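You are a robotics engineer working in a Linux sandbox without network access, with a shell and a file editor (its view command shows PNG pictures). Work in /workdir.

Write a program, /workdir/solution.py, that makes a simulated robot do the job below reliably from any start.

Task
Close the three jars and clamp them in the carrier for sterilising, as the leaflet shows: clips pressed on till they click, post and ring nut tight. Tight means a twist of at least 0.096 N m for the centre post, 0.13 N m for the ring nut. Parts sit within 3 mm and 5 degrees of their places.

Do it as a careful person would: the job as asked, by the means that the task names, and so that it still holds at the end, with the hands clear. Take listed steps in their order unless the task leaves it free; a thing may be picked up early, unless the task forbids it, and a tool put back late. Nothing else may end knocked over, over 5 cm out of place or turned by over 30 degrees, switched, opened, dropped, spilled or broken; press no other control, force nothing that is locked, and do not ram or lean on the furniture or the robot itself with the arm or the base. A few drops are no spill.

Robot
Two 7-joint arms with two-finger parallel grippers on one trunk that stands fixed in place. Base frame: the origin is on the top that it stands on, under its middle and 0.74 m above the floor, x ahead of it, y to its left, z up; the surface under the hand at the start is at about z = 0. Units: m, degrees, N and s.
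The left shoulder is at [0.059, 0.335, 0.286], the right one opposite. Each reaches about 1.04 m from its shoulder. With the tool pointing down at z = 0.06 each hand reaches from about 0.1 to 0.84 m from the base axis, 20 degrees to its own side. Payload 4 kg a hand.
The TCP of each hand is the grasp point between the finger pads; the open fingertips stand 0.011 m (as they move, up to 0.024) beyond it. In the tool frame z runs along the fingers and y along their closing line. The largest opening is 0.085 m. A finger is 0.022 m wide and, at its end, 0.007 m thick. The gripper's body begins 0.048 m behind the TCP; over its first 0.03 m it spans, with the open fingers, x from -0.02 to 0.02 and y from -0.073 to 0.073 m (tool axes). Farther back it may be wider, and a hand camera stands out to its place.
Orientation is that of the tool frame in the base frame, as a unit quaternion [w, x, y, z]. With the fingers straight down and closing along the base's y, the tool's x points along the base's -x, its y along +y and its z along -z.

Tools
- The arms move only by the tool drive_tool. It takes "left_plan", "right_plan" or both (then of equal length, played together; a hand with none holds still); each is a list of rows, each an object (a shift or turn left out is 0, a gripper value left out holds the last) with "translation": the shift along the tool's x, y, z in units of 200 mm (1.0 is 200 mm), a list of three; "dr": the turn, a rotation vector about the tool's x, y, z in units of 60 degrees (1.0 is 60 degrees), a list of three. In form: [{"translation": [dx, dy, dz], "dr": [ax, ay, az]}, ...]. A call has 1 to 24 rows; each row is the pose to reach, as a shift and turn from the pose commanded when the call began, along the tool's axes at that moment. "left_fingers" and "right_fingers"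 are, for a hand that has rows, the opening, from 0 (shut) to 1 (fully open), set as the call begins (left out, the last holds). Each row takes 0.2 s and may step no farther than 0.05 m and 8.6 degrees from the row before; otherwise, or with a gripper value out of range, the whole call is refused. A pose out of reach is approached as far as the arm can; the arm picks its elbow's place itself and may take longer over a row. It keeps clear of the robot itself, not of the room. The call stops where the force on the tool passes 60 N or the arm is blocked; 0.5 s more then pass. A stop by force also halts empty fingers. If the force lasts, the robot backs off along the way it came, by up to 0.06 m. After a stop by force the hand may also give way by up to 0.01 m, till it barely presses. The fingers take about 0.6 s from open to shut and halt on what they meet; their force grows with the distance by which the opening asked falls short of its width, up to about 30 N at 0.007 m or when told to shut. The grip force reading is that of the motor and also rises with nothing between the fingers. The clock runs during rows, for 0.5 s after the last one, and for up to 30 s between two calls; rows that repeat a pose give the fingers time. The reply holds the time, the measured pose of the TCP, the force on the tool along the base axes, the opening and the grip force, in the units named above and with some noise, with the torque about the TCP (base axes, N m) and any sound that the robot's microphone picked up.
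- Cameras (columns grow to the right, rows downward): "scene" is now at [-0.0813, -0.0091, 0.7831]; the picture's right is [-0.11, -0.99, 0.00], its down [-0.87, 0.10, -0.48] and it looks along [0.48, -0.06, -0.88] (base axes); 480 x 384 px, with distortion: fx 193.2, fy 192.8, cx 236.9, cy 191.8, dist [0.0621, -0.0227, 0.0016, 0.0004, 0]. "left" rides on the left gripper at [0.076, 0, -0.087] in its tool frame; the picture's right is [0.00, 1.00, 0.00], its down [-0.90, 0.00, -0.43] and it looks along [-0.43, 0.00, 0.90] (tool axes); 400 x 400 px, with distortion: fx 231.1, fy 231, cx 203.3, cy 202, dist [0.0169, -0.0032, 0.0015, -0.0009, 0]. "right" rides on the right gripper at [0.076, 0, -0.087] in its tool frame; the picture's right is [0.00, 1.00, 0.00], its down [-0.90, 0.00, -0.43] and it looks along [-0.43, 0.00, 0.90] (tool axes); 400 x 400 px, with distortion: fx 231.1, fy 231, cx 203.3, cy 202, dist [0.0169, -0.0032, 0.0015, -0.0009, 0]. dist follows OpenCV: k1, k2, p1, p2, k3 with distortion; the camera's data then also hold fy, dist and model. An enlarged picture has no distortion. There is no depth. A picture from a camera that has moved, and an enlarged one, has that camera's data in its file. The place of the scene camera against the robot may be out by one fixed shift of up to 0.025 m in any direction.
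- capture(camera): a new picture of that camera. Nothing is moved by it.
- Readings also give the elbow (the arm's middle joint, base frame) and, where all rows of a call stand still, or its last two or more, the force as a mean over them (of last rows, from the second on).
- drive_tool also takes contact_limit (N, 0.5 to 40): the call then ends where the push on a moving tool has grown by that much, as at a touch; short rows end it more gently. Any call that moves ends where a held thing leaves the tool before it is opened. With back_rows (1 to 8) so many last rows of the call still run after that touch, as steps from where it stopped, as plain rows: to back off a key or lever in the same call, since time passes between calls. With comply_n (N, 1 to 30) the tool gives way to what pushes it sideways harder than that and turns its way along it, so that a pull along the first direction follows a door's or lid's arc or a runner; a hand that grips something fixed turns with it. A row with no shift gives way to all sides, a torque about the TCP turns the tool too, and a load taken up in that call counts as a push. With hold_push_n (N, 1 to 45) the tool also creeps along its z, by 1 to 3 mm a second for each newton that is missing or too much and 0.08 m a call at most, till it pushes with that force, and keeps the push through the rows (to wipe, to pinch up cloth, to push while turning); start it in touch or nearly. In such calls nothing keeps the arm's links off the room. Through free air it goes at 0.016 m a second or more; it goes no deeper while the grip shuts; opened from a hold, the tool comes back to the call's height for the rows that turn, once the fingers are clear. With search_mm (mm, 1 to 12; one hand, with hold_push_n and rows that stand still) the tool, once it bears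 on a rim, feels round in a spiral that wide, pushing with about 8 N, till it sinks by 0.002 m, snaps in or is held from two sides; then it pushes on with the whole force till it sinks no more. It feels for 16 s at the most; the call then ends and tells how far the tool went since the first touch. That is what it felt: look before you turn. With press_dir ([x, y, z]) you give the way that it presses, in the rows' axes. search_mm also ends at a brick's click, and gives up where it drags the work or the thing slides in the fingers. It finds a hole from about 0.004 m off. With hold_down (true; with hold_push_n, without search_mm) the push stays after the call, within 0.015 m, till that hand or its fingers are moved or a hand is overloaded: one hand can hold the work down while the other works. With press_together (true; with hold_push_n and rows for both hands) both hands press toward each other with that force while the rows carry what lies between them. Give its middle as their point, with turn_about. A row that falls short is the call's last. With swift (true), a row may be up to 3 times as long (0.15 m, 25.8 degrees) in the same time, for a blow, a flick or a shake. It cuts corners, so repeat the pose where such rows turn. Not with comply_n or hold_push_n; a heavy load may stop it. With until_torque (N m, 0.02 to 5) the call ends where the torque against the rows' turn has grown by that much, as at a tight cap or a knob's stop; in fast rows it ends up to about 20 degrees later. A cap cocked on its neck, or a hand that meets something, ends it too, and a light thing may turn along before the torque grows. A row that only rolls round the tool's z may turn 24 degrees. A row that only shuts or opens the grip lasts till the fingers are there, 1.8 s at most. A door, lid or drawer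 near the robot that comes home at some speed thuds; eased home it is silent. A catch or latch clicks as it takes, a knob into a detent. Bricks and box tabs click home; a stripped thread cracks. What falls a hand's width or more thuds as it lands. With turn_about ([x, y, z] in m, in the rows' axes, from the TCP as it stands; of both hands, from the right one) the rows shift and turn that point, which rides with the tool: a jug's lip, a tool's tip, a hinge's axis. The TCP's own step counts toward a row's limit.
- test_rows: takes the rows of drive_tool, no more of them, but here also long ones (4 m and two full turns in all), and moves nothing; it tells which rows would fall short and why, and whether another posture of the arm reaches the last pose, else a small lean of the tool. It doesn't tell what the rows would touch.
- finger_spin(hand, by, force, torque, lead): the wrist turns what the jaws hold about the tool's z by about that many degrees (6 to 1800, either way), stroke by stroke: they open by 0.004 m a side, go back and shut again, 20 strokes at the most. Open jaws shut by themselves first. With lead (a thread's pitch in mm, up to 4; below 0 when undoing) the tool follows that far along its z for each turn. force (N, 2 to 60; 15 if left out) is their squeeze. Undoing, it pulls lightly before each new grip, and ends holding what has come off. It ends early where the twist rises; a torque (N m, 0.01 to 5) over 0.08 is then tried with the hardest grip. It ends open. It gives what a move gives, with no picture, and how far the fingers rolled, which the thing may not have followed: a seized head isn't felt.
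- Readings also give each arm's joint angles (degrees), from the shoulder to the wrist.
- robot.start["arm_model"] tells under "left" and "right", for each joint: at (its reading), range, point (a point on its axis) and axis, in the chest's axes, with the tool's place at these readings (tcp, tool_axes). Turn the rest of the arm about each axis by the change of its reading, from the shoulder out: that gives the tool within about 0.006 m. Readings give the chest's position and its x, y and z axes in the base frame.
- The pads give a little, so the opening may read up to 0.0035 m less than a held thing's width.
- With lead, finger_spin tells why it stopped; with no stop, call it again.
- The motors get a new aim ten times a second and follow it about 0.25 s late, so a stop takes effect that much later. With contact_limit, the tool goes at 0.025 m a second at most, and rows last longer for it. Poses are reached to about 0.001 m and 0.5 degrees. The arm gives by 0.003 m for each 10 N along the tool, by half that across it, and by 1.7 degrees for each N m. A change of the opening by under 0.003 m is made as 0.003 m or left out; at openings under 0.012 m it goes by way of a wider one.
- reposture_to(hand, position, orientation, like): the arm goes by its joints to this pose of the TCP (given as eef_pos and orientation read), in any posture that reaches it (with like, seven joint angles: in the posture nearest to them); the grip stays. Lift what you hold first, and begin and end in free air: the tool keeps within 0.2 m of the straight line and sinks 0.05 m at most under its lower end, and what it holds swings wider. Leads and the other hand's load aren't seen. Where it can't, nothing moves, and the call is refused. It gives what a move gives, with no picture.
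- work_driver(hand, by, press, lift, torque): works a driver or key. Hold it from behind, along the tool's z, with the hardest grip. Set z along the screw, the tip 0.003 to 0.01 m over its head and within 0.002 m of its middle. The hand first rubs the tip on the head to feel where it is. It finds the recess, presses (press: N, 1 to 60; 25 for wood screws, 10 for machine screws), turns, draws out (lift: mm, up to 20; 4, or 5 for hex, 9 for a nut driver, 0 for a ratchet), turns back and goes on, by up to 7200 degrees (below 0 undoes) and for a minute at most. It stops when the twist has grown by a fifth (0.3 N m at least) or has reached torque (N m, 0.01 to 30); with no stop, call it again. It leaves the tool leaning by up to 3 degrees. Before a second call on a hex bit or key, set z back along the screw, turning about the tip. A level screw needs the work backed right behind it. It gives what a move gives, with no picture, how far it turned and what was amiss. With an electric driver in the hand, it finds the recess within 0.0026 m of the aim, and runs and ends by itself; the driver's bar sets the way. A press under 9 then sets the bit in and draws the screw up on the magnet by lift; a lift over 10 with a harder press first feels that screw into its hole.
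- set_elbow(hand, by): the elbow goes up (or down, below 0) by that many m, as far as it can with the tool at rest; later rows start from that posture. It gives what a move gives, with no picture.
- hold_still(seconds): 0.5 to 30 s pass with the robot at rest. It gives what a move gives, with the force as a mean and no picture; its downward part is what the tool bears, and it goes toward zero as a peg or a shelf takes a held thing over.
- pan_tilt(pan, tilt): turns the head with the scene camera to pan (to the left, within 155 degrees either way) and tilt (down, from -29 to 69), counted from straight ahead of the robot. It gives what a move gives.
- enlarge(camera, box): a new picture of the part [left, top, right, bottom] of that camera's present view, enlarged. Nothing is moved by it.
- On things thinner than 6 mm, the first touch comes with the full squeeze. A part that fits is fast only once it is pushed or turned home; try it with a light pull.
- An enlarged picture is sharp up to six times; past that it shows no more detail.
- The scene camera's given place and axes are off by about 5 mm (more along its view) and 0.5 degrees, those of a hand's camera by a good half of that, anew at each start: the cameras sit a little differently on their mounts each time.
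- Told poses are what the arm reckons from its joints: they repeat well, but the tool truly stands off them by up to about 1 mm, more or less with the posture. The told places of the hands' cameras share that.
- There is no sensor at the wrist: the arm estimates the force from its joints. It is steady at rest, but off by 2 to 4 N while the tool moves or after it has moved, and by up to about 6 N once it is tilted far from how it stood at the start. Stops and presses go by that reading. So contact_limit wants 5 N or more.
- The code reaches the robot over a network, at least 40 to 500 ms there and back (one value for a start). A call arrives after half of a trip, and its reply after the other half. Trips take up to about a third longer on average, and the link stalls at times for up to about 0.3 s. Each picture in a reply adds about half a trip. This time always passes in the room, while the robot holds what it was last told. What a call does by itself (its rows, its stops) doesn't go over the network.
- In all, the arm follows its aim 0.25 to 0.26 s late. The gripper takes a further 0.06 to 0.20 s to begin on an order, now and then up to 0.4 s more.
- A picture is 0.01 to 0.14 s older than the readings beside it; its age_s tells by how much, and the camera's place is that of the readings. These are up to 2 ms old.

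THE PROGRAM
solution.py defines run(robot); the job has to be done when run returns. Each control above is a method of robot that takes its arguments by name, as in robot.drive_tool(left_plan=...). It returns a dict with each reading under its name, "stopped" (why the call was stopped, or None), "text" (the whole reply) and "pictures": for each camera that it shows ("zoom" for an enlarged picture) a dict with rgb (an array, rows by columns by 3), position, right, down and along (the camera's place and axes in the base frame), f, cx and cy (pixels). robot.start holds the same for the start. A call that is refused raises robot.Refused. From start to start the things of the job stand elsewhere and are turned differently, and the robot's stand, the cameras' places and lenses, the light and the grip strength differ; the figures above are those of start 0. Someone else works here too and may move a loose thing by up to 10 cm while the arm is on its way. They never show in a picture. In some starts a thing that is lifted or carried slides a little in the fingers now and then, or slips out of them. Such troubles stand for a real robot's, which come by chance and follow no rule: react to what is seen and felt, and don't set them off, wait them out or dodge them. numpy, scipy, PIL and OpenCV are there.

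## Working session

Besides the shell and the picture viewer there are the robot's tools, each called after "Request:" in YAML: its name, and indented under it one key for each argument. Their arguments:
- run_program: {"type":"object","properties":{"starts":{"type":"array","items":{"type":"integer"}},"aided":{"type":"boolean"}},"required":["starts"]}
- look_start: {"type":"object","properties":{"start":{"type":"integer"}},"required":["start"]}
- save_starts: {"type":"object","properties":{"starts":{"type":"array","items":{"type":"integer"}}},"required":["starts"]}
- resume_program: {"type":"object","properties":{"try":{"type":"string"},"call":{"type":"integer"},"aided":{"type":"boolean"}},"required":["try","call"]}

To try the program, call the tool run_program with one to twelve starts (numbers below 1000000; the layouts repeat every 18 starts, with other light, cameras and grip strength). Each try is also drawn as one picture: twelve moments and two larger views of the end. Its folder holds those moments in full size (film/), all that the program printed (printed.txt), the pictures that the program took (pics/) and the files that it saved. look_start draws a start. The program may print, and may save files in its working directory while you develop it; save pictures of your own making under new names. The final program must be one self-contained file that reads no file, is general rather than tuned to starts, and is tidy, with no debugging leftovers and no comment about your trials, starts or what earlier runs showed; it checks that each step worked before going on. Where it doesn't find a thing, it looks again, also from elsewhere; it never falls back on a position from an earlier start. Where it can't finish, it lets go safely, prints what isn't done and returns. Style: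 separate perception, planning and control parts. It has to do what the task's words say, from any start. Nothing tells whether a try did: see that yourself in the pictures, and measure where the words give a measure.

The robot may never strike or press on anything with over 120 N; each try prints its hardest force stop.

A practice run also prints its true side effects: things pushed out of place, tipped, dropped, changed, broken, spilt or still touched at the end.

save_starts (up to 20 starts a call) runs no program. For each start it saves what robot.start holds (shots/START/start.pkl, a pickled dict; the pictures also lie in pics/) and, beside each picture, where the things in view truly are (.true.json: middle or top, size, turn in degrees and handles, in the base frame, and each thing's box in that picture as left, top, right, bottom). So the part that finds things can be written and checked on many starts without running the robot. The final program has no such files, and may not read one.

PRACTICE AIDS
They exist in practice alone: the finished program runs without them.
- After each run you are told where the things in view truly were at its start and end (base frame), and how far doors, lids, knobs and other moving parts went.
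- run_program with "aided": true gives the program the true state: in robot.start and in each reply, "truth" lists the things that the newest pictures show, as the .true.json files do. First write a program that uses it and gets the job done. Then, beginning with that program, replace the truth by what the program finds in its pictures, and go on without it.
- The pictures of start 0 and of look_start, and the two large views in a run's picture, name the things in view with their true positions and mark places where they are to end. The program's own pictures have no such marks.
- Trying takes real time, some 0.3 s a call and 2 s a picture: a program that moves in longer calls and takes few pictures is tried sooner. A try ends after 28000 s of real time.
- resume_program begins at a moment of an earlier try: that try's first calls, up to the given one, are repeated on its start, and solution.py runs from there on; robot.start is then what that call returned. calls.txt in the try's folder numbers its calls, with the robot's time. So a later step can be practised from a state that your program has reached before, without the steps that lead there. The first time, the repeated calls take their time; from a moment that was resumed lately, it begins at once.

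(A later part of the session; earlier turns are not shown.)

```bash
cd /workdir && cat src/46_grips.py src/48_moves.py
```

```text
# ======================================================================================
# Planning: grips
# ======================================================================================

DOWN = np.diag([-1.0, 1, -1, 1])
BACK_OFF = 0.045


def backed_off(tool, distance=BACK_OFF):
    return tool @ shift(0, 0, -distance)


def lifted(pose, height):
    return shift(0, 0, height) @ pose


def pitch(tools):
    return angle_between(tools[..., :3, 2], -Z)


class Grip:
    """A way to hold a kind of part: the tool's pose in the part's frame, and the width between the pads.

    seats tells whether the part can be fitted to its place with this grip. approach is the tool's pose before
    the fingers close; where it differs, they turn the part in line as they do.
    """

    def __init__(self, fingertips, width, seats, cost):
        self.pose = self.approach = backed_off(fingertips, fingertip(width))
        self.width, self.opening, self.seats, self.cost = width, min(width + 12 * MM, FULL_OPENING), seats, cost

    def askew(self, axis, angle):
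        twin = copy.copy(self)
        twin.approach = self.pose @ turned_about(np.eye(4), (fingertip(self.width) - 6 * MM) * Z, axis, angle)
        twin.opening, twin.cost = self.opening + 0.35 * MM * angle, self.cost + 5 * angle
        return twin

    def fits_round(self, kind):
        """Whether the open hand comes in without touching the part."""
        way = np.array([inverse(backed_off(self.approach, back)) for back in (0, 0.01, 0.02)])
        return nearest(empty_hand(self.opening).solids, carry(way, kind.surface)).min() > 2 * MM


def grip_family(width, tips, turns=range(0, 360, 15), axes=np.eye(4), seats=False, cost=0):
    """Grips from above some axes, closing along their y and turned about their z.

    Each tip gives the tool's lean towards x and the x and z of the fingertips; lengths are in millimetres.
    """
    return [Grip(axes @ turn(Z, angle) @ shift(x * MM, 0, z * MM) @ turn(Y, lean) @ DOWN, width * MM, seats, cost)
            for angle in turns for lean, x, z in tips]


def both_ways(*tips):
    return [(side * lean, side * x, z) for lean, x, z in tips for side in ((1, -1) if lean else (1,))]


def leg_pinches():
    """Grips on one leg of a clip, from its edge or its tip; they get it out of a corner."""
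    tips = [(lean, 11 * np.cos(np.radians(lean)) - 22.5, 11 * np.sin(np.radians(lean)) - 5.5) for lean in range(0, 91, 15)]
    tips += [(-15, -9, -2.7), (-30, -6, 0)]
    return [grip for leg, side, flip in itertools.product((1, -1), repeat=3) for grip in grip_family(
        3.6, [(flip * lean, flip * x, z) for lean, x, z in tips], (90 - 90 * flip,),
        frame(leg * 32.2 * MM * X, -side * X, side * Y), cost=150)]


ALONG_X, ALONG_Y = (90, 270), (0, 180)
GRIPS = {
    POST: grip_family(18, [(0, 0, 70)], seats=True) + grip_family(18, [(35, 1, 66), (45, 0, 66), (55, -1, 66), (90, -7, 55)]),
    JAR: grip_family(62, [(0, 0, 58)], seats=True) + grip_family(62, both_ways((15, 0, 59)), seats=True, cost=40)
    + grip_family(55, [(40, 0, 20), (47, -3, 22), (55, -5, 26)] + both_ways((70, -8, 30), (90, -8, 36), (110, -8, 40))),
    SEAL: grip_family(10, [(0, 44.5, -4), (-15, 45.1, -1.2), (-25, 45.5, 0.6), (-35, 45.5, 2.5)], (0,), seats=True)
    + grip_family(10, [(0, -44.5, -4), (15, -45.1, -1.2), (25, -45.5, 0.6), (35, -45.5, 2.5)], (180,), seats=True, cost=60)
    + grip_family(10, [(0, 42.5, 0.7), (-15, 42.8, 3.5), (-25, 43, 5.3)], (0,), seats=True, cost=400),
    LID: grip_family(61.4, [(0, 0, 2.5)], seats=True)
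    + grip_family(61.4, both_ways((15, -3, 5), (25, -4, 6.7), (35, -5, 8.5), (45, -5.5, 10)), seats=True, cost=60),
    CLIP: grip_family(18, [(0, 0, 28.8)], ALONG_X, seats=True)
    + grip_family(68, both_ways((35, 3.5, 12), (45, 2.3, 12), (55, 0.8, 13), (70, -1.7, 16), (90, -5.5, 15), (110, -1.7, 16)), ALONG_X)
    + grip_family(18, both_ways((35, 3.5, 32.3), (45, 2.3, 34.8), (90, -5.5, 40.5)), ALONG_X, cost=40)
    + grip_family(14, both_ways((0, 0, 20), (15, 0, 21), (30, 0, 22), (45, 0, 22)), ALONG_Y)
    + [grip for side in (1, -1) for grip in grip_family(
        14, both_ways((0, 0, -5.5), (15, 0, -2.7), (28, 0, -0.4)), ALONG_Y, shift(0, 0, 33 * MM) @ turn(X, side * 90))]
    + leg_pinches(),
    HOLDER: grip_family(28, both_ways((0, 0, 5.5), (15, 0, 8.2)), seats=True),
    NUT: grip_family(6.4, [(0, 0, 19)], ALONG_Y, seats=True) + grip_family(6.4, both_ways((25, 0, 32)), ALONG_Y)
    + grip_family(27.8, both_ways((75, -3, 7.5), (90, -6, 7), (105, -4, 6)), range(0, 360, 10)),
}
SAFE_LEANS = {NUT: (0, 12, 22), JAR: (0, 10)}


@functools.cache
def skew_grips(kind):
    """Grips that come in askew on the thin places of a kind, for where there is no room for any other."""
    grips = [grip.askew(turn(Y, way)[:3, 0], angle) for grip in GRIPS[kind] if grip.width < 15 * MM
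             for angle in (18, 33) for way in range(0, 360, 45)]
    return [grip for grip in grips if grip.fits_round(kind)]


# ======================================================================================
# Planning: the assembly and the moves that build it
# ======================================================================================

ANY_YAW = range(0, 360, 15)
MAX_PITCH, MAX_SLOPE = 60, 32
GRIP_ROOM = 2.5 * MM


class Seat:
    """The place of one part: an offset from its base, and the yaws it may have, in the carrier's axes.

    rise is the height above that place at which the part comes clear of it. Lengths are given in millimetres.
    """

    def __init__(self, kind, carrier, base, offset, rise, yaws=ANY_YAW):
        self.kind, self.carrier, self.base, self.yaws = kind, carrier, base, yaws
        self.offset, self.rise, self.part = np.array(offset) * MM, rise * MM, None

    def support(self):
        return self.base.part if self.base else self.carrier

    def poses(self):
        origin = frame(self.support().pose[:3, 3], self.carrier.pose[:3, 1], Z) @ shift(self.offset)
        return np.array([origin @ turn(Z, yaw) for yaw in self.yaws])

    def nearest_pose(self, pose):
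        """The pose on the seat that is turned most like a given one."""
        if self.yaws is ANY_YAW:
            return frame(self.poses()[0, :3, 3], pose[:3, 1], Z)
        return min(self.poses(), key=lambda goal: gap(pose, goal)[1])


def assembly(carrier):
    """The seats, in the order of the leaflet."""
    post = Seat(POST, carrier, None, (0, 0, 14.3), 14.7)
    jars = [Seat(JAR, carrier, None, ring[:3, 3] / MM + 8.7 * Z, 14) for ring in RING_PLACES]
    holder = Seat(HOLDER, carrier, post, (0, 0, 97), 27.3, (0, 120, 240))
    return [post, *jars,
            *(Seat(SEAL, carrier, jar, (0, 0, 70.5), 9.5, [bearing(jar.offset)]) for jar in jars),
            *(Seat(LID, carrier, jar, (0, 0, 73), 7) for jar in jars),
            *(Seat(CLIP, carrier, jar, (0, 0, 63), 25, (30, 210)) for jar in jars),
            holder, Seat(NUT, carrier, holder, (0, 0, 16.2), 11.1)]


def way_in(kind, goal):
    """The poses through which a part comes to its seat, to be let go in the last of them.

    A seal fits too closely to go on level. With its far side tipped up, its inner edge by the tab is
    hooked against the jar's neck; that leaves all the play to the far side, which is then rolled down.
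    """
    if kind is not SEAL:
        return [goal]
    return [goal @ shift((23.1 + outward) * MM, 0, height * MM) @ turn(Y, lean) @ shift(-23.1 * MM, 0, 0)
            for outward, height, lean in ((3.5, 13.5, 12), (3.5, 4, 12), (-2.3, 3.2, 12), (-2.3, 1.3, 0))]


def resting_on(kind, attitude, spot):
    """The pose in which a kind, turned as given, has its middle over a spot and touches that spot's level."""
    pose = shift(spot) @ attitude @ shift(-kind.middle)
    return lifted(pose, spot[2] - carry(pose, kind.hull)[:, 2].min())


def come_to_rest(kind, pose):
    """The pose that a part takes on the board once it is let go: that of the nearest of its rests."""
    up = max((pose[:3, :3] @ (rest * (side, side, 1)) for rest in kind.rests for side in (1, -1)), key=lambda up: up[2])
    attitude = turn(np.cross(up, Z), angle_between(up, Z)) @ shift(-pose[:3, 3]) @ pose
    return resting_on(kind, attitude, np.r_[carry(pose, kind.middle)[:2], BOARD_TOP])


def with_up(up):
    """Attitudes, turned all ways, in which a direction of a part points up."""
    return [turn(Z, yaw) @ inverse(frame(np.zeros(3), np.cross(up, Z + 0.1 * X), up)) for yaw in range(0, 360, 30)]


def spun_level(part):
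    """A part's pose, where it is round spun about its axis till its y is level."""
    if part.kind.period or part.tilt() < 3:
        return part.pose
    return frame(part.pose[:3, 3], np.cross(Z, part.pose[:3, 2]), part.pose[:3, 2])


class Move:
    """An arm comes along a way, takes a part with a grip and sets it down at one of the goals: on its seat, or on the board."""

    def __init__(self, arm, part, grip, way, goals, cost, seats):
        self.arm, self.part, self.grip, self.way = arm, part, grip, way
        self.goals, self.cost, self.seats = goals, cost, seats


class Planner:
    """Finds the next move that brings a part nearer to its seat. It rates no more than PATIENCE poses for each way."""

    PATIENCE = 2500
    SPOTS = np.r_[grid(ticks(-0.125, 0.125, 0.05), (-0.27, -0.23, -0.19, -0.15, 0.15, 0.19, 0.23), (BOARD_TOP,)),
                  grid((-0.115,), (-0.1, -0.05, 0, 0.05, 0.1), (BOARD_TOP,))]

    def __init__(self, space):
        self.space, self.failed, self.rated, self.patience = space, [], {}, self.PATIENCE

    def usable(self, arm, tools):
        """Whether the hand points far enough down, closes nearly level and is within reach."""
        level = np.abs(tools[:, 2, 1]) < np.sin(np.radians(MAX_SLOPE))
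        return (pitch(tools) < MAX_PITCH) & level & arm.kinematics.within_reach(tools)

    def grip_room(self, part, grip, tool):
        """The least clearance of the hand as it closes, lifts and comes in."""
        room = self.space.hand_room(np.array([tool, lifted(tool, 0.02)]), empty_hand(grip.width), [part]).min()
        if room < GRIP_ROOM:
            return room
        way = np.array([backed_off(tool, back) for back in (0, 0.015, 0.03, BACK_OFF)])
        return min(room, self.space.hand_room(way, empty_hand(grip.opening), [part]).min())

    def rate(self, arm, part, grip, tool):
        """The hand's clearance with a grip at a pose, and the arm's stances for it."""
        key = arm, part, grip.width, *np.round(tool[:3].ravel(), 4)
        if key not in self.rated:
            room = self.grip_room(part, grip, tool)
            self.rated[key] = room, arm.router.stances(tool) if room > GRIP_ROOM else (np.zeros((0, 7)), np.zeros(0))
            self.patience -= 1
        return self.rated[key]

    def holds(self, arm, part, grips, tools, costs, posture):
        """Ways to hold a part with the tool in some poses, each with its grip: (cost, index, posture), the likelier first."""
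        costs = costs + 0.5 * pitch(tools) + 300 * np.abs(tools[:, 2, 1])
        turns = Rotation.from_matrix(tools[:, :3, :3] @ arm.kinematics.forward(posture[None])[0][0, :3, :3].T).magnitude()
        order = np.argsort(costs + 0.3 * np.degrees(turns))
        self.patience -= 0.5
        for index in itertools.takewhile(lambda _: self.patience > 0, order[self.usable(arm, tools)[order]]):
            room, stances = self.rate(arm, part, grips[index], tools[index])
            effort, taken = easiest(stances, posture)
            if np.isfinite(effort):
                yield costs[index] + 15000 * max(0, 0.009 - room) + 0.7 * effort, index, taken

    def picks(self, arm, part, grips):
        """The grips with which an arm can take a part: (cost, grip, posture), in batches with the best first."""
        part.pose = spun_level(part)
        costs = np.array([grip.cost + 300 * self.failed.count((arm, part, grip)) for grip in grips])
        tools = part.pose @ np.reshape([grip.approach for grip in grips], (-1, 4, 4))
        holds = self.holds(arm, part, grips, tools, costs, arm.posture) if grips else iter(())
        while batch := sorted(itertools.islice(holds, 16), key=lambda hold: hold[0]):
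            yield from ((cost, grips[index], posture) for cost, index, posture in batch)

    def places(self, arm, part, grip, goals, posture):
        """Goals at which a part so held can be set down: (cost, goal), the best first."""
        costs = 3 * angle_between(goals[:, :3, 2], Z)
        holds = self.holds(arm, part, [grip] * len(goals), goals @ grip.pose, costs, posture)
        return [(cost, goals[index]) for cost, index, _ in sorted(itertools.islice(holds, 12), key=lambda hold: hold[0])]

    def way_to(self, part, grip):
        """The tool's poses as it comes from above the clutter, takes a part and lifts it."""
        tool = part.pose @ grip.approach
        height = self.space.clutter() + 5 * MM - empty_hand(grip.opening).lowest(backed_off(tool)[None])[0]
        return [lifted(backed_off(tool), max(height, 0)), backed_off(tool), tool, lifted(tool, 0.03)]

    def can_take(self, arm, part, grip, way):
        """Whether the arm can go all the way, and the part has room to turn in line with the fingers."""
        turned = carry(way[2] @ inverse(grip.pose), part.kind.outline)
        return (nearest(self.space.ground + self.space.furniture, turned).min() > -3 * MM
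                and np.isfinite(arm.router.able_for(arm.kinematics.postures(way[0]), way)).any())

    def best_move(self, arm, part, grips, goals, seats=False):
        moves = []
        for cost, grip, posture in self.picks(arm, part, grips):
            way, places = self.way_to(part, grip), self.places(arm, part, grip, goals, posture)
            if places and self.can_take(arm, part, grip, way):
                moves.append(Move(arm, part, grip, way, [goal for _, goal in places], cost + places[0][0], seats))
            if len(moves) == 3:
                break
        return min(moves, key=lambda move: move.cost, default=None)

    def spots(self, arm, part, count=3):
        """Free places on the board where an arm works at ease."""
        spots = carry(self.space.board, self.SPOTS)
        room = nearest(self.space.solids([part]), spots + 0.01 * Z)
        room = np.minimum(room, self.space.furniture_room(spots) - 0.04) - part.kind.radius
        free = (room > 0.012) & (norm((spots - arm.kinematics.shoulder)[:, :2]) > 0.3)
        order = np.argsort(norm(self.SPOTS - (0.01, 0.2 * arm.sign, 0)) - 6 * np.minimum(room, 0.04))
        return spots[order[free[order]][:count]]

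    def seating(self, arm, part, seat):
        return self.best_move(arm, part, [grip for grip in GRIPS[part.kind] if grip.seats], seat.poses(), seats=True)

    def relocation(self, arm, part, grips, attitudes, leads_on):
        """A move to a spot on the board, in one of some attitudes, from which the part can be taken further."""
        goals = [resting_on(part.kind, attitude, spot) for spot in self.spots(arm, part) for attitude in attitudes]
        move = self.best_move(arm, part, grips, np.array(goals)) if goals else None
        if not move:
            return None
        pose, good = part.pose, []
        for goal in move.goals:
            part.pose = come_to_rest(part.kind, goal)
            if len(good) < 3 and leads_on():
                good.append(goal)
        part.pose, move.goals = pose, good
        return move if good else None

    def standing_up(self, arm, part, seat):
        """A move that leaves a part standing, or leaning so little that it comes to stand."""
        attitudes = [turn(Z, yaw) @ turn(heading(way), lean) for lean in SAFE_LEANS.get(part.kind, (0,))
                     for way in range(0, 360, 30 if lean else 360) for yaw in range(0, 360, 30)]
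        return self.relocation(arm, part, GRIPS[part.kind], attitudes, lambda: self.seating(arm, part, seat))

    def laying_aside(self, arm, part, seat, grips=None):
        """A move that leaves a part lying flat, or else as it lies now, but so that it can be seated or stood up next."""
        flat = [attitude for rest in part.kind.rests[1:2] if abs(rest[2]) < 0.5
                for side in (1, -1) for attitude in with_up(rest * (side, side, 1))]
        moves = (self.relocation(arm, part, GRIPS[part.kind] if grips is None else grips, attitudes,
                                 lambda: self.seating(arm, part, seat) or self.standing_up(arm, part, seat))
                 for attitudes in (flat, with_up(part.pose[2, :3])))
        return next(filter(None, moves), None)

    def digging_out(self, arm, part, seat):
        return self.laying_aside(arm, part, seat, skew_grips(part.kind))

    def next_move(self, seat, arms_for):
        """The simplest move for any of the loose parts that belong on a seat; one that lies on the carrier goes first."""
        self.rated.clear()
        parts = self.space.loose(seat.kind)
        parts = [part for part in parts if norm((part.middle() - seat.carrier.middle())[:2]) < CARRIER.radius] or parts
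        ways = [(choice, way) for choice in (0, 1) for way in (self.seating, self.standing_up, self.laying_aside)]
        for choice, way in ways + [(0, self.digging_out), (1, self.digging_out)]:
            moves = []
            for part in parts:
                self.patience = self.PATIENCE
                moves.append(way(arms_for(part.middle())[choice], part, seat))
            if any(moves):
                return min(filter(None, moves), key=lambda move: move.cost)
        raise Unreachable(f"no {seat.kind.name} can be reached")
```

```bash
cd /workdir && cat src/60_lookout.py src/44_views.py
```

```text
# ======================================================================================
# Control: looking for the parts
# ======================================================================================

WIDE_REACHES = (4 * MM, 3 * MM, 2 * MM, 1 * MM, 0.6 * MM, 0.4 * MM)
LOW_LEVEL = 0.8 * BOARD_TOP
PROOF, LIKENESS = 0.72, 0.55
CLOSE, FAR = 0.255, 0.32


def find_board(link):
    """Roughly where the board lies, judged by the carrier as the head's camera shows it."""
    places = grid(ticks(0.2, 0.6, PATCH), ticks(-0.32, 0.24, PATCH), (BOARD_TOP,))
    for pan in (None, 0, -20, 20):
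        if pan is not None:
            link.call("pan_tilt", pan=pan, tilt=60)
        camera = Camera(link.call("capture", camera="scene")["pictures"]["scene"])
        reply = link.call("enlarge", camera="scene", box=camera.window(np.eye(4), places.mean(0), 0.46))
        found = sightings(CARRIER, Scan([Picture(reply["pictures"]["zoom"], camera)], 4 * MM), places)
        if found and found[0][0] > 0.38:
            return shift(found[0][1][:3, 3] - CARRIER_ON_BOARD[:3, 3])
    raise Setback("the carrier is not to be seen")


def patches_round(point, reach, levels):
    across = ticks(-reach, reach, PATCH)
    return grid(point[0] + across, point[1] + across, levels)


def slips(tool, load):
    """Holds into which a load may have slipped: down between the pads, or turned about their closing line."""
    down = unit(-tool[2, :3] * (1, 0, 1))
    return ([shift(depth * MM * down) @ load.seen for depth in (5, 10, 15, 20)]
            + [turn(Y, angle) @ load.seen for angle in (-24, -12, 12, 24)])


class Lookout:
    """Finds the parts with the hands' cameras and keeps their poses up to date."""

    TILES = [(0.19, 0.093), (0, 0.093), (-0.19, 0.093), (-0.19, 0.28), (0, 0.28), (0.19, 0.28)]
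    FALSE_LEADS = 2

    def __init__(self, crew):
        self.crew, self.space = crew, crew.space
        self.carrier, self.carrier_checked = Part(CARRIER, self.space.board @ CARRIER_ON_BOARD), False
        self.carrier.fitted = self.carrier.lost = True
        self.space.parts.append(self.carrier)
        self.last_seen, self.inspected = {}, []

    def arm_for(self, point):
        return self.crew.call_on(self.crew.arms_for(point)[0])

    def views(self, arm, target, radius, height, count, yaws=itertools.repeat(range(0, 360, 30))):
        """Pictures of a ball from directions far apart, as many of them as the arm can take."""
        pictures = []
        for _, choice in zip(range(count), yaws):
            used = [unit(picture.pose[:3, 3] - target) for picture in pictures[-2:]]
            with contextlib.suppress(Setback):
                pictures.append(arm.view(target, radius, height, direction_cost=apart_from(used), yaws=choice))
        return pictures

    def blockers(self, point, without=()):
        """The solids of the parts that may hide a point."""
        return [solid for part in self.space.parts if not (part.lost or part in without)
                and norm(part.middle() - point) < part.kind.radius + 0.1 for solid in part.placed(part.kind.opaque)]

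    def fit(self, part, pictures, ties, guess=None, **options):
        guess = part.pose if guess is None else guess
        return Fit(part.kind, guess, pictures, ties, blockers=self.blockers(part.middle(), [part]), **options)

    def find_carrier(self, arm):
        """Finds the carrier near where it was; what is fitted to it has gone along."""
        was = self.carrier.pose
        pictures = self.views(arm, was[:3, 3], 0.16, FAR, 2)
        for _, pose in sightings(CARRIER, Scan(pictures, 3 * MM), patches_round(was[:3, 3], 0.12, (BOARD_TOP,)))[:3]:
            pose = pose @ turn(Z, 120 * round(turn_vector(pose, was)[2] / 120))
            fit = Fit(CARRIER, pose, pictures, STANDING, WIDE_REACHES)
            if fit.score > 0.2:
                for part in self.space.parts:
                    if part.fitted:
                        part.pose = fit.pose @ inverse(was) @ part.pose
                self.carrier.lost, self.carrier_checked = False, True
                return
        raise Setback("the carrier is not to be seen")

    def calibrate(self, arm):
        """Finds how the hand's camera truly sits, from views of the carrier from all sides."""
        if self.carrier.lost:
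            self.find_carrier(arm)
        yaws = [[arm.sign * yaw + change for change in (0, 30, -30)] for yaw in (0, 90, 180, 270)]
        pictures = self.views(arm, self.carrier.middle(), 0.105, CLOSE, 4, yaws)
        fit = Fit(CARRIER, self.carrier.pose, pictures, leeway((5, 5, 0.01), (0.01, 0.01, 5)), WIDE_REACHES, calibrate=True)
        if fit.score < 0.3:
            arm.camera.error, self.carrier.lost = np.eye(4), True
            raise Setback("the carrier does not show clearly")
        self.carrier.pose, self.carrier_checked = fit.pose, False

    def tiles(self, arm):
        """Pictures that cover the arm's half of the table."""
        pictures = []
        for x, y in self.TILES:
            target = carry(self.space.board, (x, arm.sign * y, 0.015))
            pictures += self.views(arm, target, 0.15, FAR, 1, [range(0, 360, 90)])
        if not pictures:
            raise Setback(f"the {arm.side} camera gets no view of the table")
        arm.camera.cast = colour_cast(pictures, self.space.board)
        return pictures

    def table_patches(self):
        return carry(self.space.board, grid(ticks(-0.24, 0.32, PATCH), ticks(-0.4, 0.4, PATCH), (LOW_LEVEL,)))

    def survey(self):
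        """Measures the table and finds every part on it."""
        arms = sorted(self.crew.arms, key=lambda arm: norm(arm.tool[:2, 3] - self.carrier.pose[:2, 3]))
        persist(self.find_carrier, arms[0])
        self.space.furnish(self.carrier.pose @ inverse(CARRIER_ON_BOARD))
        pictures = []
        for arm in arms:
            persist(self.calibrate, persist(self.crew.call_on, arm))
            pictures += persist(self.tiles, arm)
        self.space.furnish(Fit(BOARD, self.carrier.pose @ inverse(CARRIER_ON_BOARD), pictures, STANDING).pose)
        with contextlib.suppress(Setback):
            self.comb(pictures, self.table_patches(), 14)

    def missing(self, kind):
        return STOCK[kind] - sum(part.kind is kind and not part.lost for part in self.space.parts)

    def vacant(self, kind, pose):
        """Whether a part could lie at a pose: in the booth, and not inside something else."""
        points, middle = carry(pose, kind.outline), carry(pose, kind.middle)
        room = np.minimum(nearest(self.space.solids() + self.space.columns, points), self.space.furniture_room(points))
        return (self.space.in_booth(middle) and (room < -1.5 * MM).mean() < 0.15
                and all(norm(part.middle() - middle) > 0.012 for part in self.space.loose(*STOCK)))

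    def comb(self, pictures, places, visits):
        """Looks for the missing parts: where pictures from afar seem to show them, then at the likeliest places."""
        leads = self.follow_leads(Scan(pictures, 2.5 * MM), places)
        places = [place for place in places if self.space.in_booth(place) and self.space.furniture_room(place) > 0.01]
        for kind in filter(self.missing, STOCK):
            for place in sorted(places, key=lambda place: -self.promise(kind, place, leads[kind]))[:visits]:
                if self.missing(kind):
                    self.inspect(kind, place)

    def comb_table(self):
        if any(map(self.missing, STOCK)):
            arms = self.crew.arms_for(self.carrier.middle())
            pictures = [picture for arm in arms for picture in self.tiles(self.crew.call_on(arm))]
            self.comb(pictures, self.table_patches(), 14)

    def follow_leads(self, scan, places):
        """Examines the likeliest sightings of the missing parts from close by; returns all sightings of each kind."""
        leads, queues, nominees = {}, {}, []

        def nominate(kind):
            pose = next(queues[kind], None)
            if pose is not None:
                nominees.append(Part(kind, pose))
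                self.space.parts.append(nominees[-1])
                scan.blank(nominees[-1])

        for part in self.space.standing():
            scan.blank(part)
        for kind in filter(self.missing, STOCK):
            leads[kind] = sightings(kind, scan, places)
            poses = filter(functools.partial(self.vacant, kind), (pose for _, pose in leads[kind]))
            queues[kind] = itertools.islice(poses, self.missing(kind) + self.FALSE_LEADS)
            for _ in range(self.missing(kind)):
                nominate(kind)
        while nominees:
            hand = min(self.crew.arms, key=lambda arm: arm.resting).tool[:3, 3]
            part = min(nominees, key=lambda part: norm(part.middle() - hand)
                       + self.crew.arms_for(part.middle())[0].resting)
            nominees.remove(part)
            if not self.examine(part):
                nominate(part.kind)
        return leads

    def promise(self, kind, place, leads):
        """How likely a part lies round a place: by the sightings there, by where it or its like was, by past visits."""
        ratings = [rating for rating, pose in leads if norm((carry(pose, kind.middle) - place)[:2]) < 0.6 * PATCH]
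        hints = [self.last_seen[kind]] if kind in self.last_seen else [part.middle() for part in self.space.loose(kind)]
        visits = sum(norm(place - other) < PATCH / 2 for other in self.inspected)
        return max(ratings, default=0.1) - min((norm((hint - place)[:2]) for hint in hints), default=0) - 0.3 * visits

    def inspect(self, kind, place):
        """Searches one patch from close by, also for a part that leans or lies on something."""
        self.inspected.append(place)
        levels = [2, 9, 16, 23] + [88, 95, 102] * any(
            part.fitted and part.kind is JAR and norm((part.middle() - place)[:2]) < PATCH for part in self.space.parts)
        pictures = self.close_views(place + 0.015 * Z, PATCH)
        scan = Scan(pictures, 2 * MM)
        for part in self.space.loose(*STOCK):
            scan.blank(part)
        found = sightings(kind, scan, grid(place[:1], place[1:2], np.array(levels) * MM), (0, 13, 26))
        for pose in itertools.islice(filter(functools.partial(self.vacant, kind), (pose for _, pose in found)), 2):
            part = Part(kind, pose)
            fit = self.identify(part, pictures)
            if clarity(fit) > LIKENESS and self.missing(kind):
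                self.space.parts.append(Part(kind, fit.pose))
                self.examine(self.space.parts[-1])

    def close_views(self, point, radius):
        for arm in self.crew.arms_for(point):
            with contextlib.suppress(Setback):
                pictures = self.views(self.crew.call_on(arm), point, radius, CLOSE, 3)
                if len(pictures) > 1:
                    return pictures
        return []

    def identify(self, part, pictures):
        point = np.r_[part.middle()[:2], max(part.foot(), 0.012 if part.kind is SEAL else 0.005)]
        return best_fit(part.kind, point, pictures, self.blockers(point, [part]))

    def examine(self, part):
        """Measures a part from close by, and tells whether it is near its pose; if not, it is struck off."""
        kind, pictures = part.kind, self.close_views(part.middle(), part.kind.radius + 0.015)
        fit = self.identify(part, pictures) if pictures else None
        if not fit or clarity(fit) < PROOF or any(other.kind is kind and difference(kind, other.pose, fit.pose) < 4 * MM
                                                  for other in self.space.standing([part])):
            self.space.parts.remove(part)
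            return False
        part.pose, part.lost = self.space.settled(kind, fit.pose), False
        on_sticks = kind is SEAL and part.tilt() < 1 and abs(part.foot() - BOARD_TOP - STICK_HEIGHT) < 1 * MM
        if on_sticks and all(norm(sticks.middle() - part.middle()) > 0.04 for sticks in self.space.loose(STICKS)):
            self.space.parts.append(Part(STICKS, part.pose))
        return True

    def find_again(self, kind):
        """Looks for the lost parts where they were, then round there, then all over the table; one of a kind is needed."""
        if self.carrier.lost:
            self.find_carrier(self.arm_for(self.carrier.middle()))
        lost = [part for part in self.space.parts if part.lost]
        for part in lost:
            part.pose = self.space.landing(part.kind, part.pose)
        gone = [part for part in lost if not self.examine(part)]
        for part in gone:
            if self.missing(part.kind):
                self.last_seen[part.kind] = point = np.r_[part.middle()[:2], 0.015]
                pictures = self.views(self.arm_for(point), point, 0.15, FAR, 2)
                self.comb(pictures, patches_round(point, 0.12, (LOW_LEVEL,)), 6)
        if gone or not self.space.loose(kind):
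            self.comb_table()
        if not self.space.loose(kind):
            raise Setback(f"no {kind.name} is to be seen")

    def doubt(self, point):
        """Has the loose parts round a point looked for again."""
        for part in self.space.loose(*STOCK):
            part.lost = norm(part.middle() - point) < 0.16

    def confirm(self, arm, part):
        """Checks, from where the hand is, that a part still lies where it did, and brings its pose up to date."""
        fit = self.fit(part, [arm.shoot(part.middle(), part.kind.radius + 0.01)], NUDGED)
        distance, angle = gap(part.pose, fit.pose)
        if clarity(fit) < LIKENESS or distance > 4 * MM or angle > 5:
            part.lost = True
            raise Setback(f"the {part.kind.name} is not where it was")
        part.pose = fit.pose

    def sight(self, arm, part):
        """Measures a part of the assembly from where the hand is. If it does not show, the carrier has to be checked."""
        fit = self.fit(part, [arm.shoot(part.middle(), part.kind.radius + 0.005)], NUDGED)
        checked, self.carrier_checked = self.carrier_checked, False
        if fit.score > 0.25:
            part.pose = fit.pose
        elif not checked:
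            self.carrier.lost = True
            raise Setback("the carrier is not where it was")

    def fit_load(self, arm, picture, guess):
        return self.fit(arm.load.part, [picture], leeway((5, 0.3, 5), (1, 6, 1), arm.tool), arm.tool @ guess)

    def measure_hold(self, arm, part, width):
        """Measures a part that the fingers have closed on, while its support still tells its height and lean."""
        picture = arm.shoot(part.middle(), part.kind.radius + 0.01)
        part.pose, part.held = self.fit(part, [picture], NUDGED).pose, True
        arm.load = Load(width, part, inverse(arm.tool) @ part.pose, part.pose)
        fit = self.fit_load(arm, picture, arm.load.hold)
        arm.load.seen, arm.load.clarity = inverse(arm.tool) @ fit.pose, clarity(fit)

    def follow_hold(self, arm):
        """Where the load has clearly moved in the picture, moves its hold by as much."""
        load, part = arm.load, arm.load.part
        picture = arm.shoot(part.middle(), part.kind.radius + 0.015)
        still = self.fit(part, [picture], leeway(0.1, 0.1), arm.tool @ load.seen, reaches=Fit.REACHES[-1:])
        slid = self.fit_load(arm, picture, load.seen)
        if clarity(slid) < 0.75 * load.clarity:
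            slid = max([slid] + [self.fit_load(arm, picture, guess) for guess in slips(arm.tool, load)], key=clarity)
        if clarity(slid) > max(1.2 * clarity(still), LIKENESS):
            seen = inverse(arm.tool) @ slid.pose
            arm.load = load.slid(seen)
            part.pose = arm.tool @ arm.load.hold

    def check_seat(self, arm, part):
        """Makes sure that a part which has just been let go shows where it should, and lies level."""
        fit = self.fit(part, [arm.shoot(part.middle(), part.kind.radius + 0.01)], leeway(4, 6))
        distance, angle = gap(part.pose, fit.pose)
        if fit.score < 0.3 or distance > 5 * MM or angle > 3.5:
            part.lost = True
            raise Setback(f"the {part.kind.name} does not lie as it should")


# ======================================================================================
# Planning: views
# ======================================================================================

def slanted(azimuth, tilt):
    """The direction that leans from the vertical by tilt, towards azimuth."""
    return np.cos(np.radians(tilt)) * Z + np.sin(np.radians(tilt)) * heading(azimuth)


DIRECTIONS = np.array([Z] + [slanted(azimuth, tilt) for tilt, step in ((14, 45), (28, 30), (42, 30))
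                             for azimuth in range(0, 360, step)])


def from_above(directions):
    return 5 * angle_between(directions, Z)


def apart_from(used):
    """A cost of viewing directions that prefers those far from the ones already used."""
    def cost(directions):
        return 7 * np.maximum(0, 48 - angle_between(directions[:, None], np.array(used)).min(1))
    return cost if len(used) else from_above


def view_poses(arm, target, radius, height, direction_cost=from_above, yaws=range(0, 360, 30)):
    """Tool poses from which the camera, a height above a ball, sees it clear of the fingers, the best first."""
    half = np.degrees(np.arctan(radius / height))
    aims = [turn(X, -up) @ turn(Y, -aside) @ inverse(arm.camera.mount)
            for up in {min(25, 39 - half), max(half - 5, 0)} for aside in ((0, 17, -17) if half < 20 else (0,))]
    space = arm.router.space
    others = [solid for part in space.standing() if norm(part.middle() - target) > 0.03
              for solid in part.placed(part.kind.solids)]
    rim = target + 0.5 * radius * np.array([X, Y, -X, -Y, 0 * Z])
    blocked = [hidden(rim, target + height / direction[2] * direction, others, 0.2).mean() for direction in DIRECTIONS]
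    poses, costs = [], []
    for direction, cost in zip(DIRECTIONS, direction_cost(DIRECTIONS) + 200 * np.array(blocked)):
        for yaw in yaws:
            poses += [frame(target + height / direction[2] * direction, heading(yaw), -direction) @ aim for aim in aims]
            costs += [cost] * len(aims)
    poses = np.array(poses)
    costs = np.array(costs) + 1.5 * np.maximum(0, angle_between(poses[:, :3, 2], -Z) - 20)
    turns = np.degrees(Rotation.from_matrix(poses[:, :3, :3] @ arm.aim[:3, :3].T).magnitude())
    order = np.argsort(costs + 0.7 * turns + 100 * norm(poses[:, :3, 3] - arm.aim[:3, 3]))
    possible = (arm.kinematics.within_reach(poses) & space.in_booth(poses[:, :3, 3])
                & (arm.load.lowest(poses) > space.clutter() + 0.015))
    order = order[possible[order]]
    for batch in np.array_split(order, len(order) // 30 + 1):
        batch = batch[space.hand_room(poses[batch], arm.load) > 0.02] if len(batch) else batch
        efforts = np.array([easiest(arm.router.stances(pose), arm.posture)[0] for pose in poses[batch]])
        ranked = np.argsort(0.7 * efforts + costs[batch])[:3]
        yield from (poses[batch[index]] for index in ranked if np.isfinite(efforts[index]))
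```

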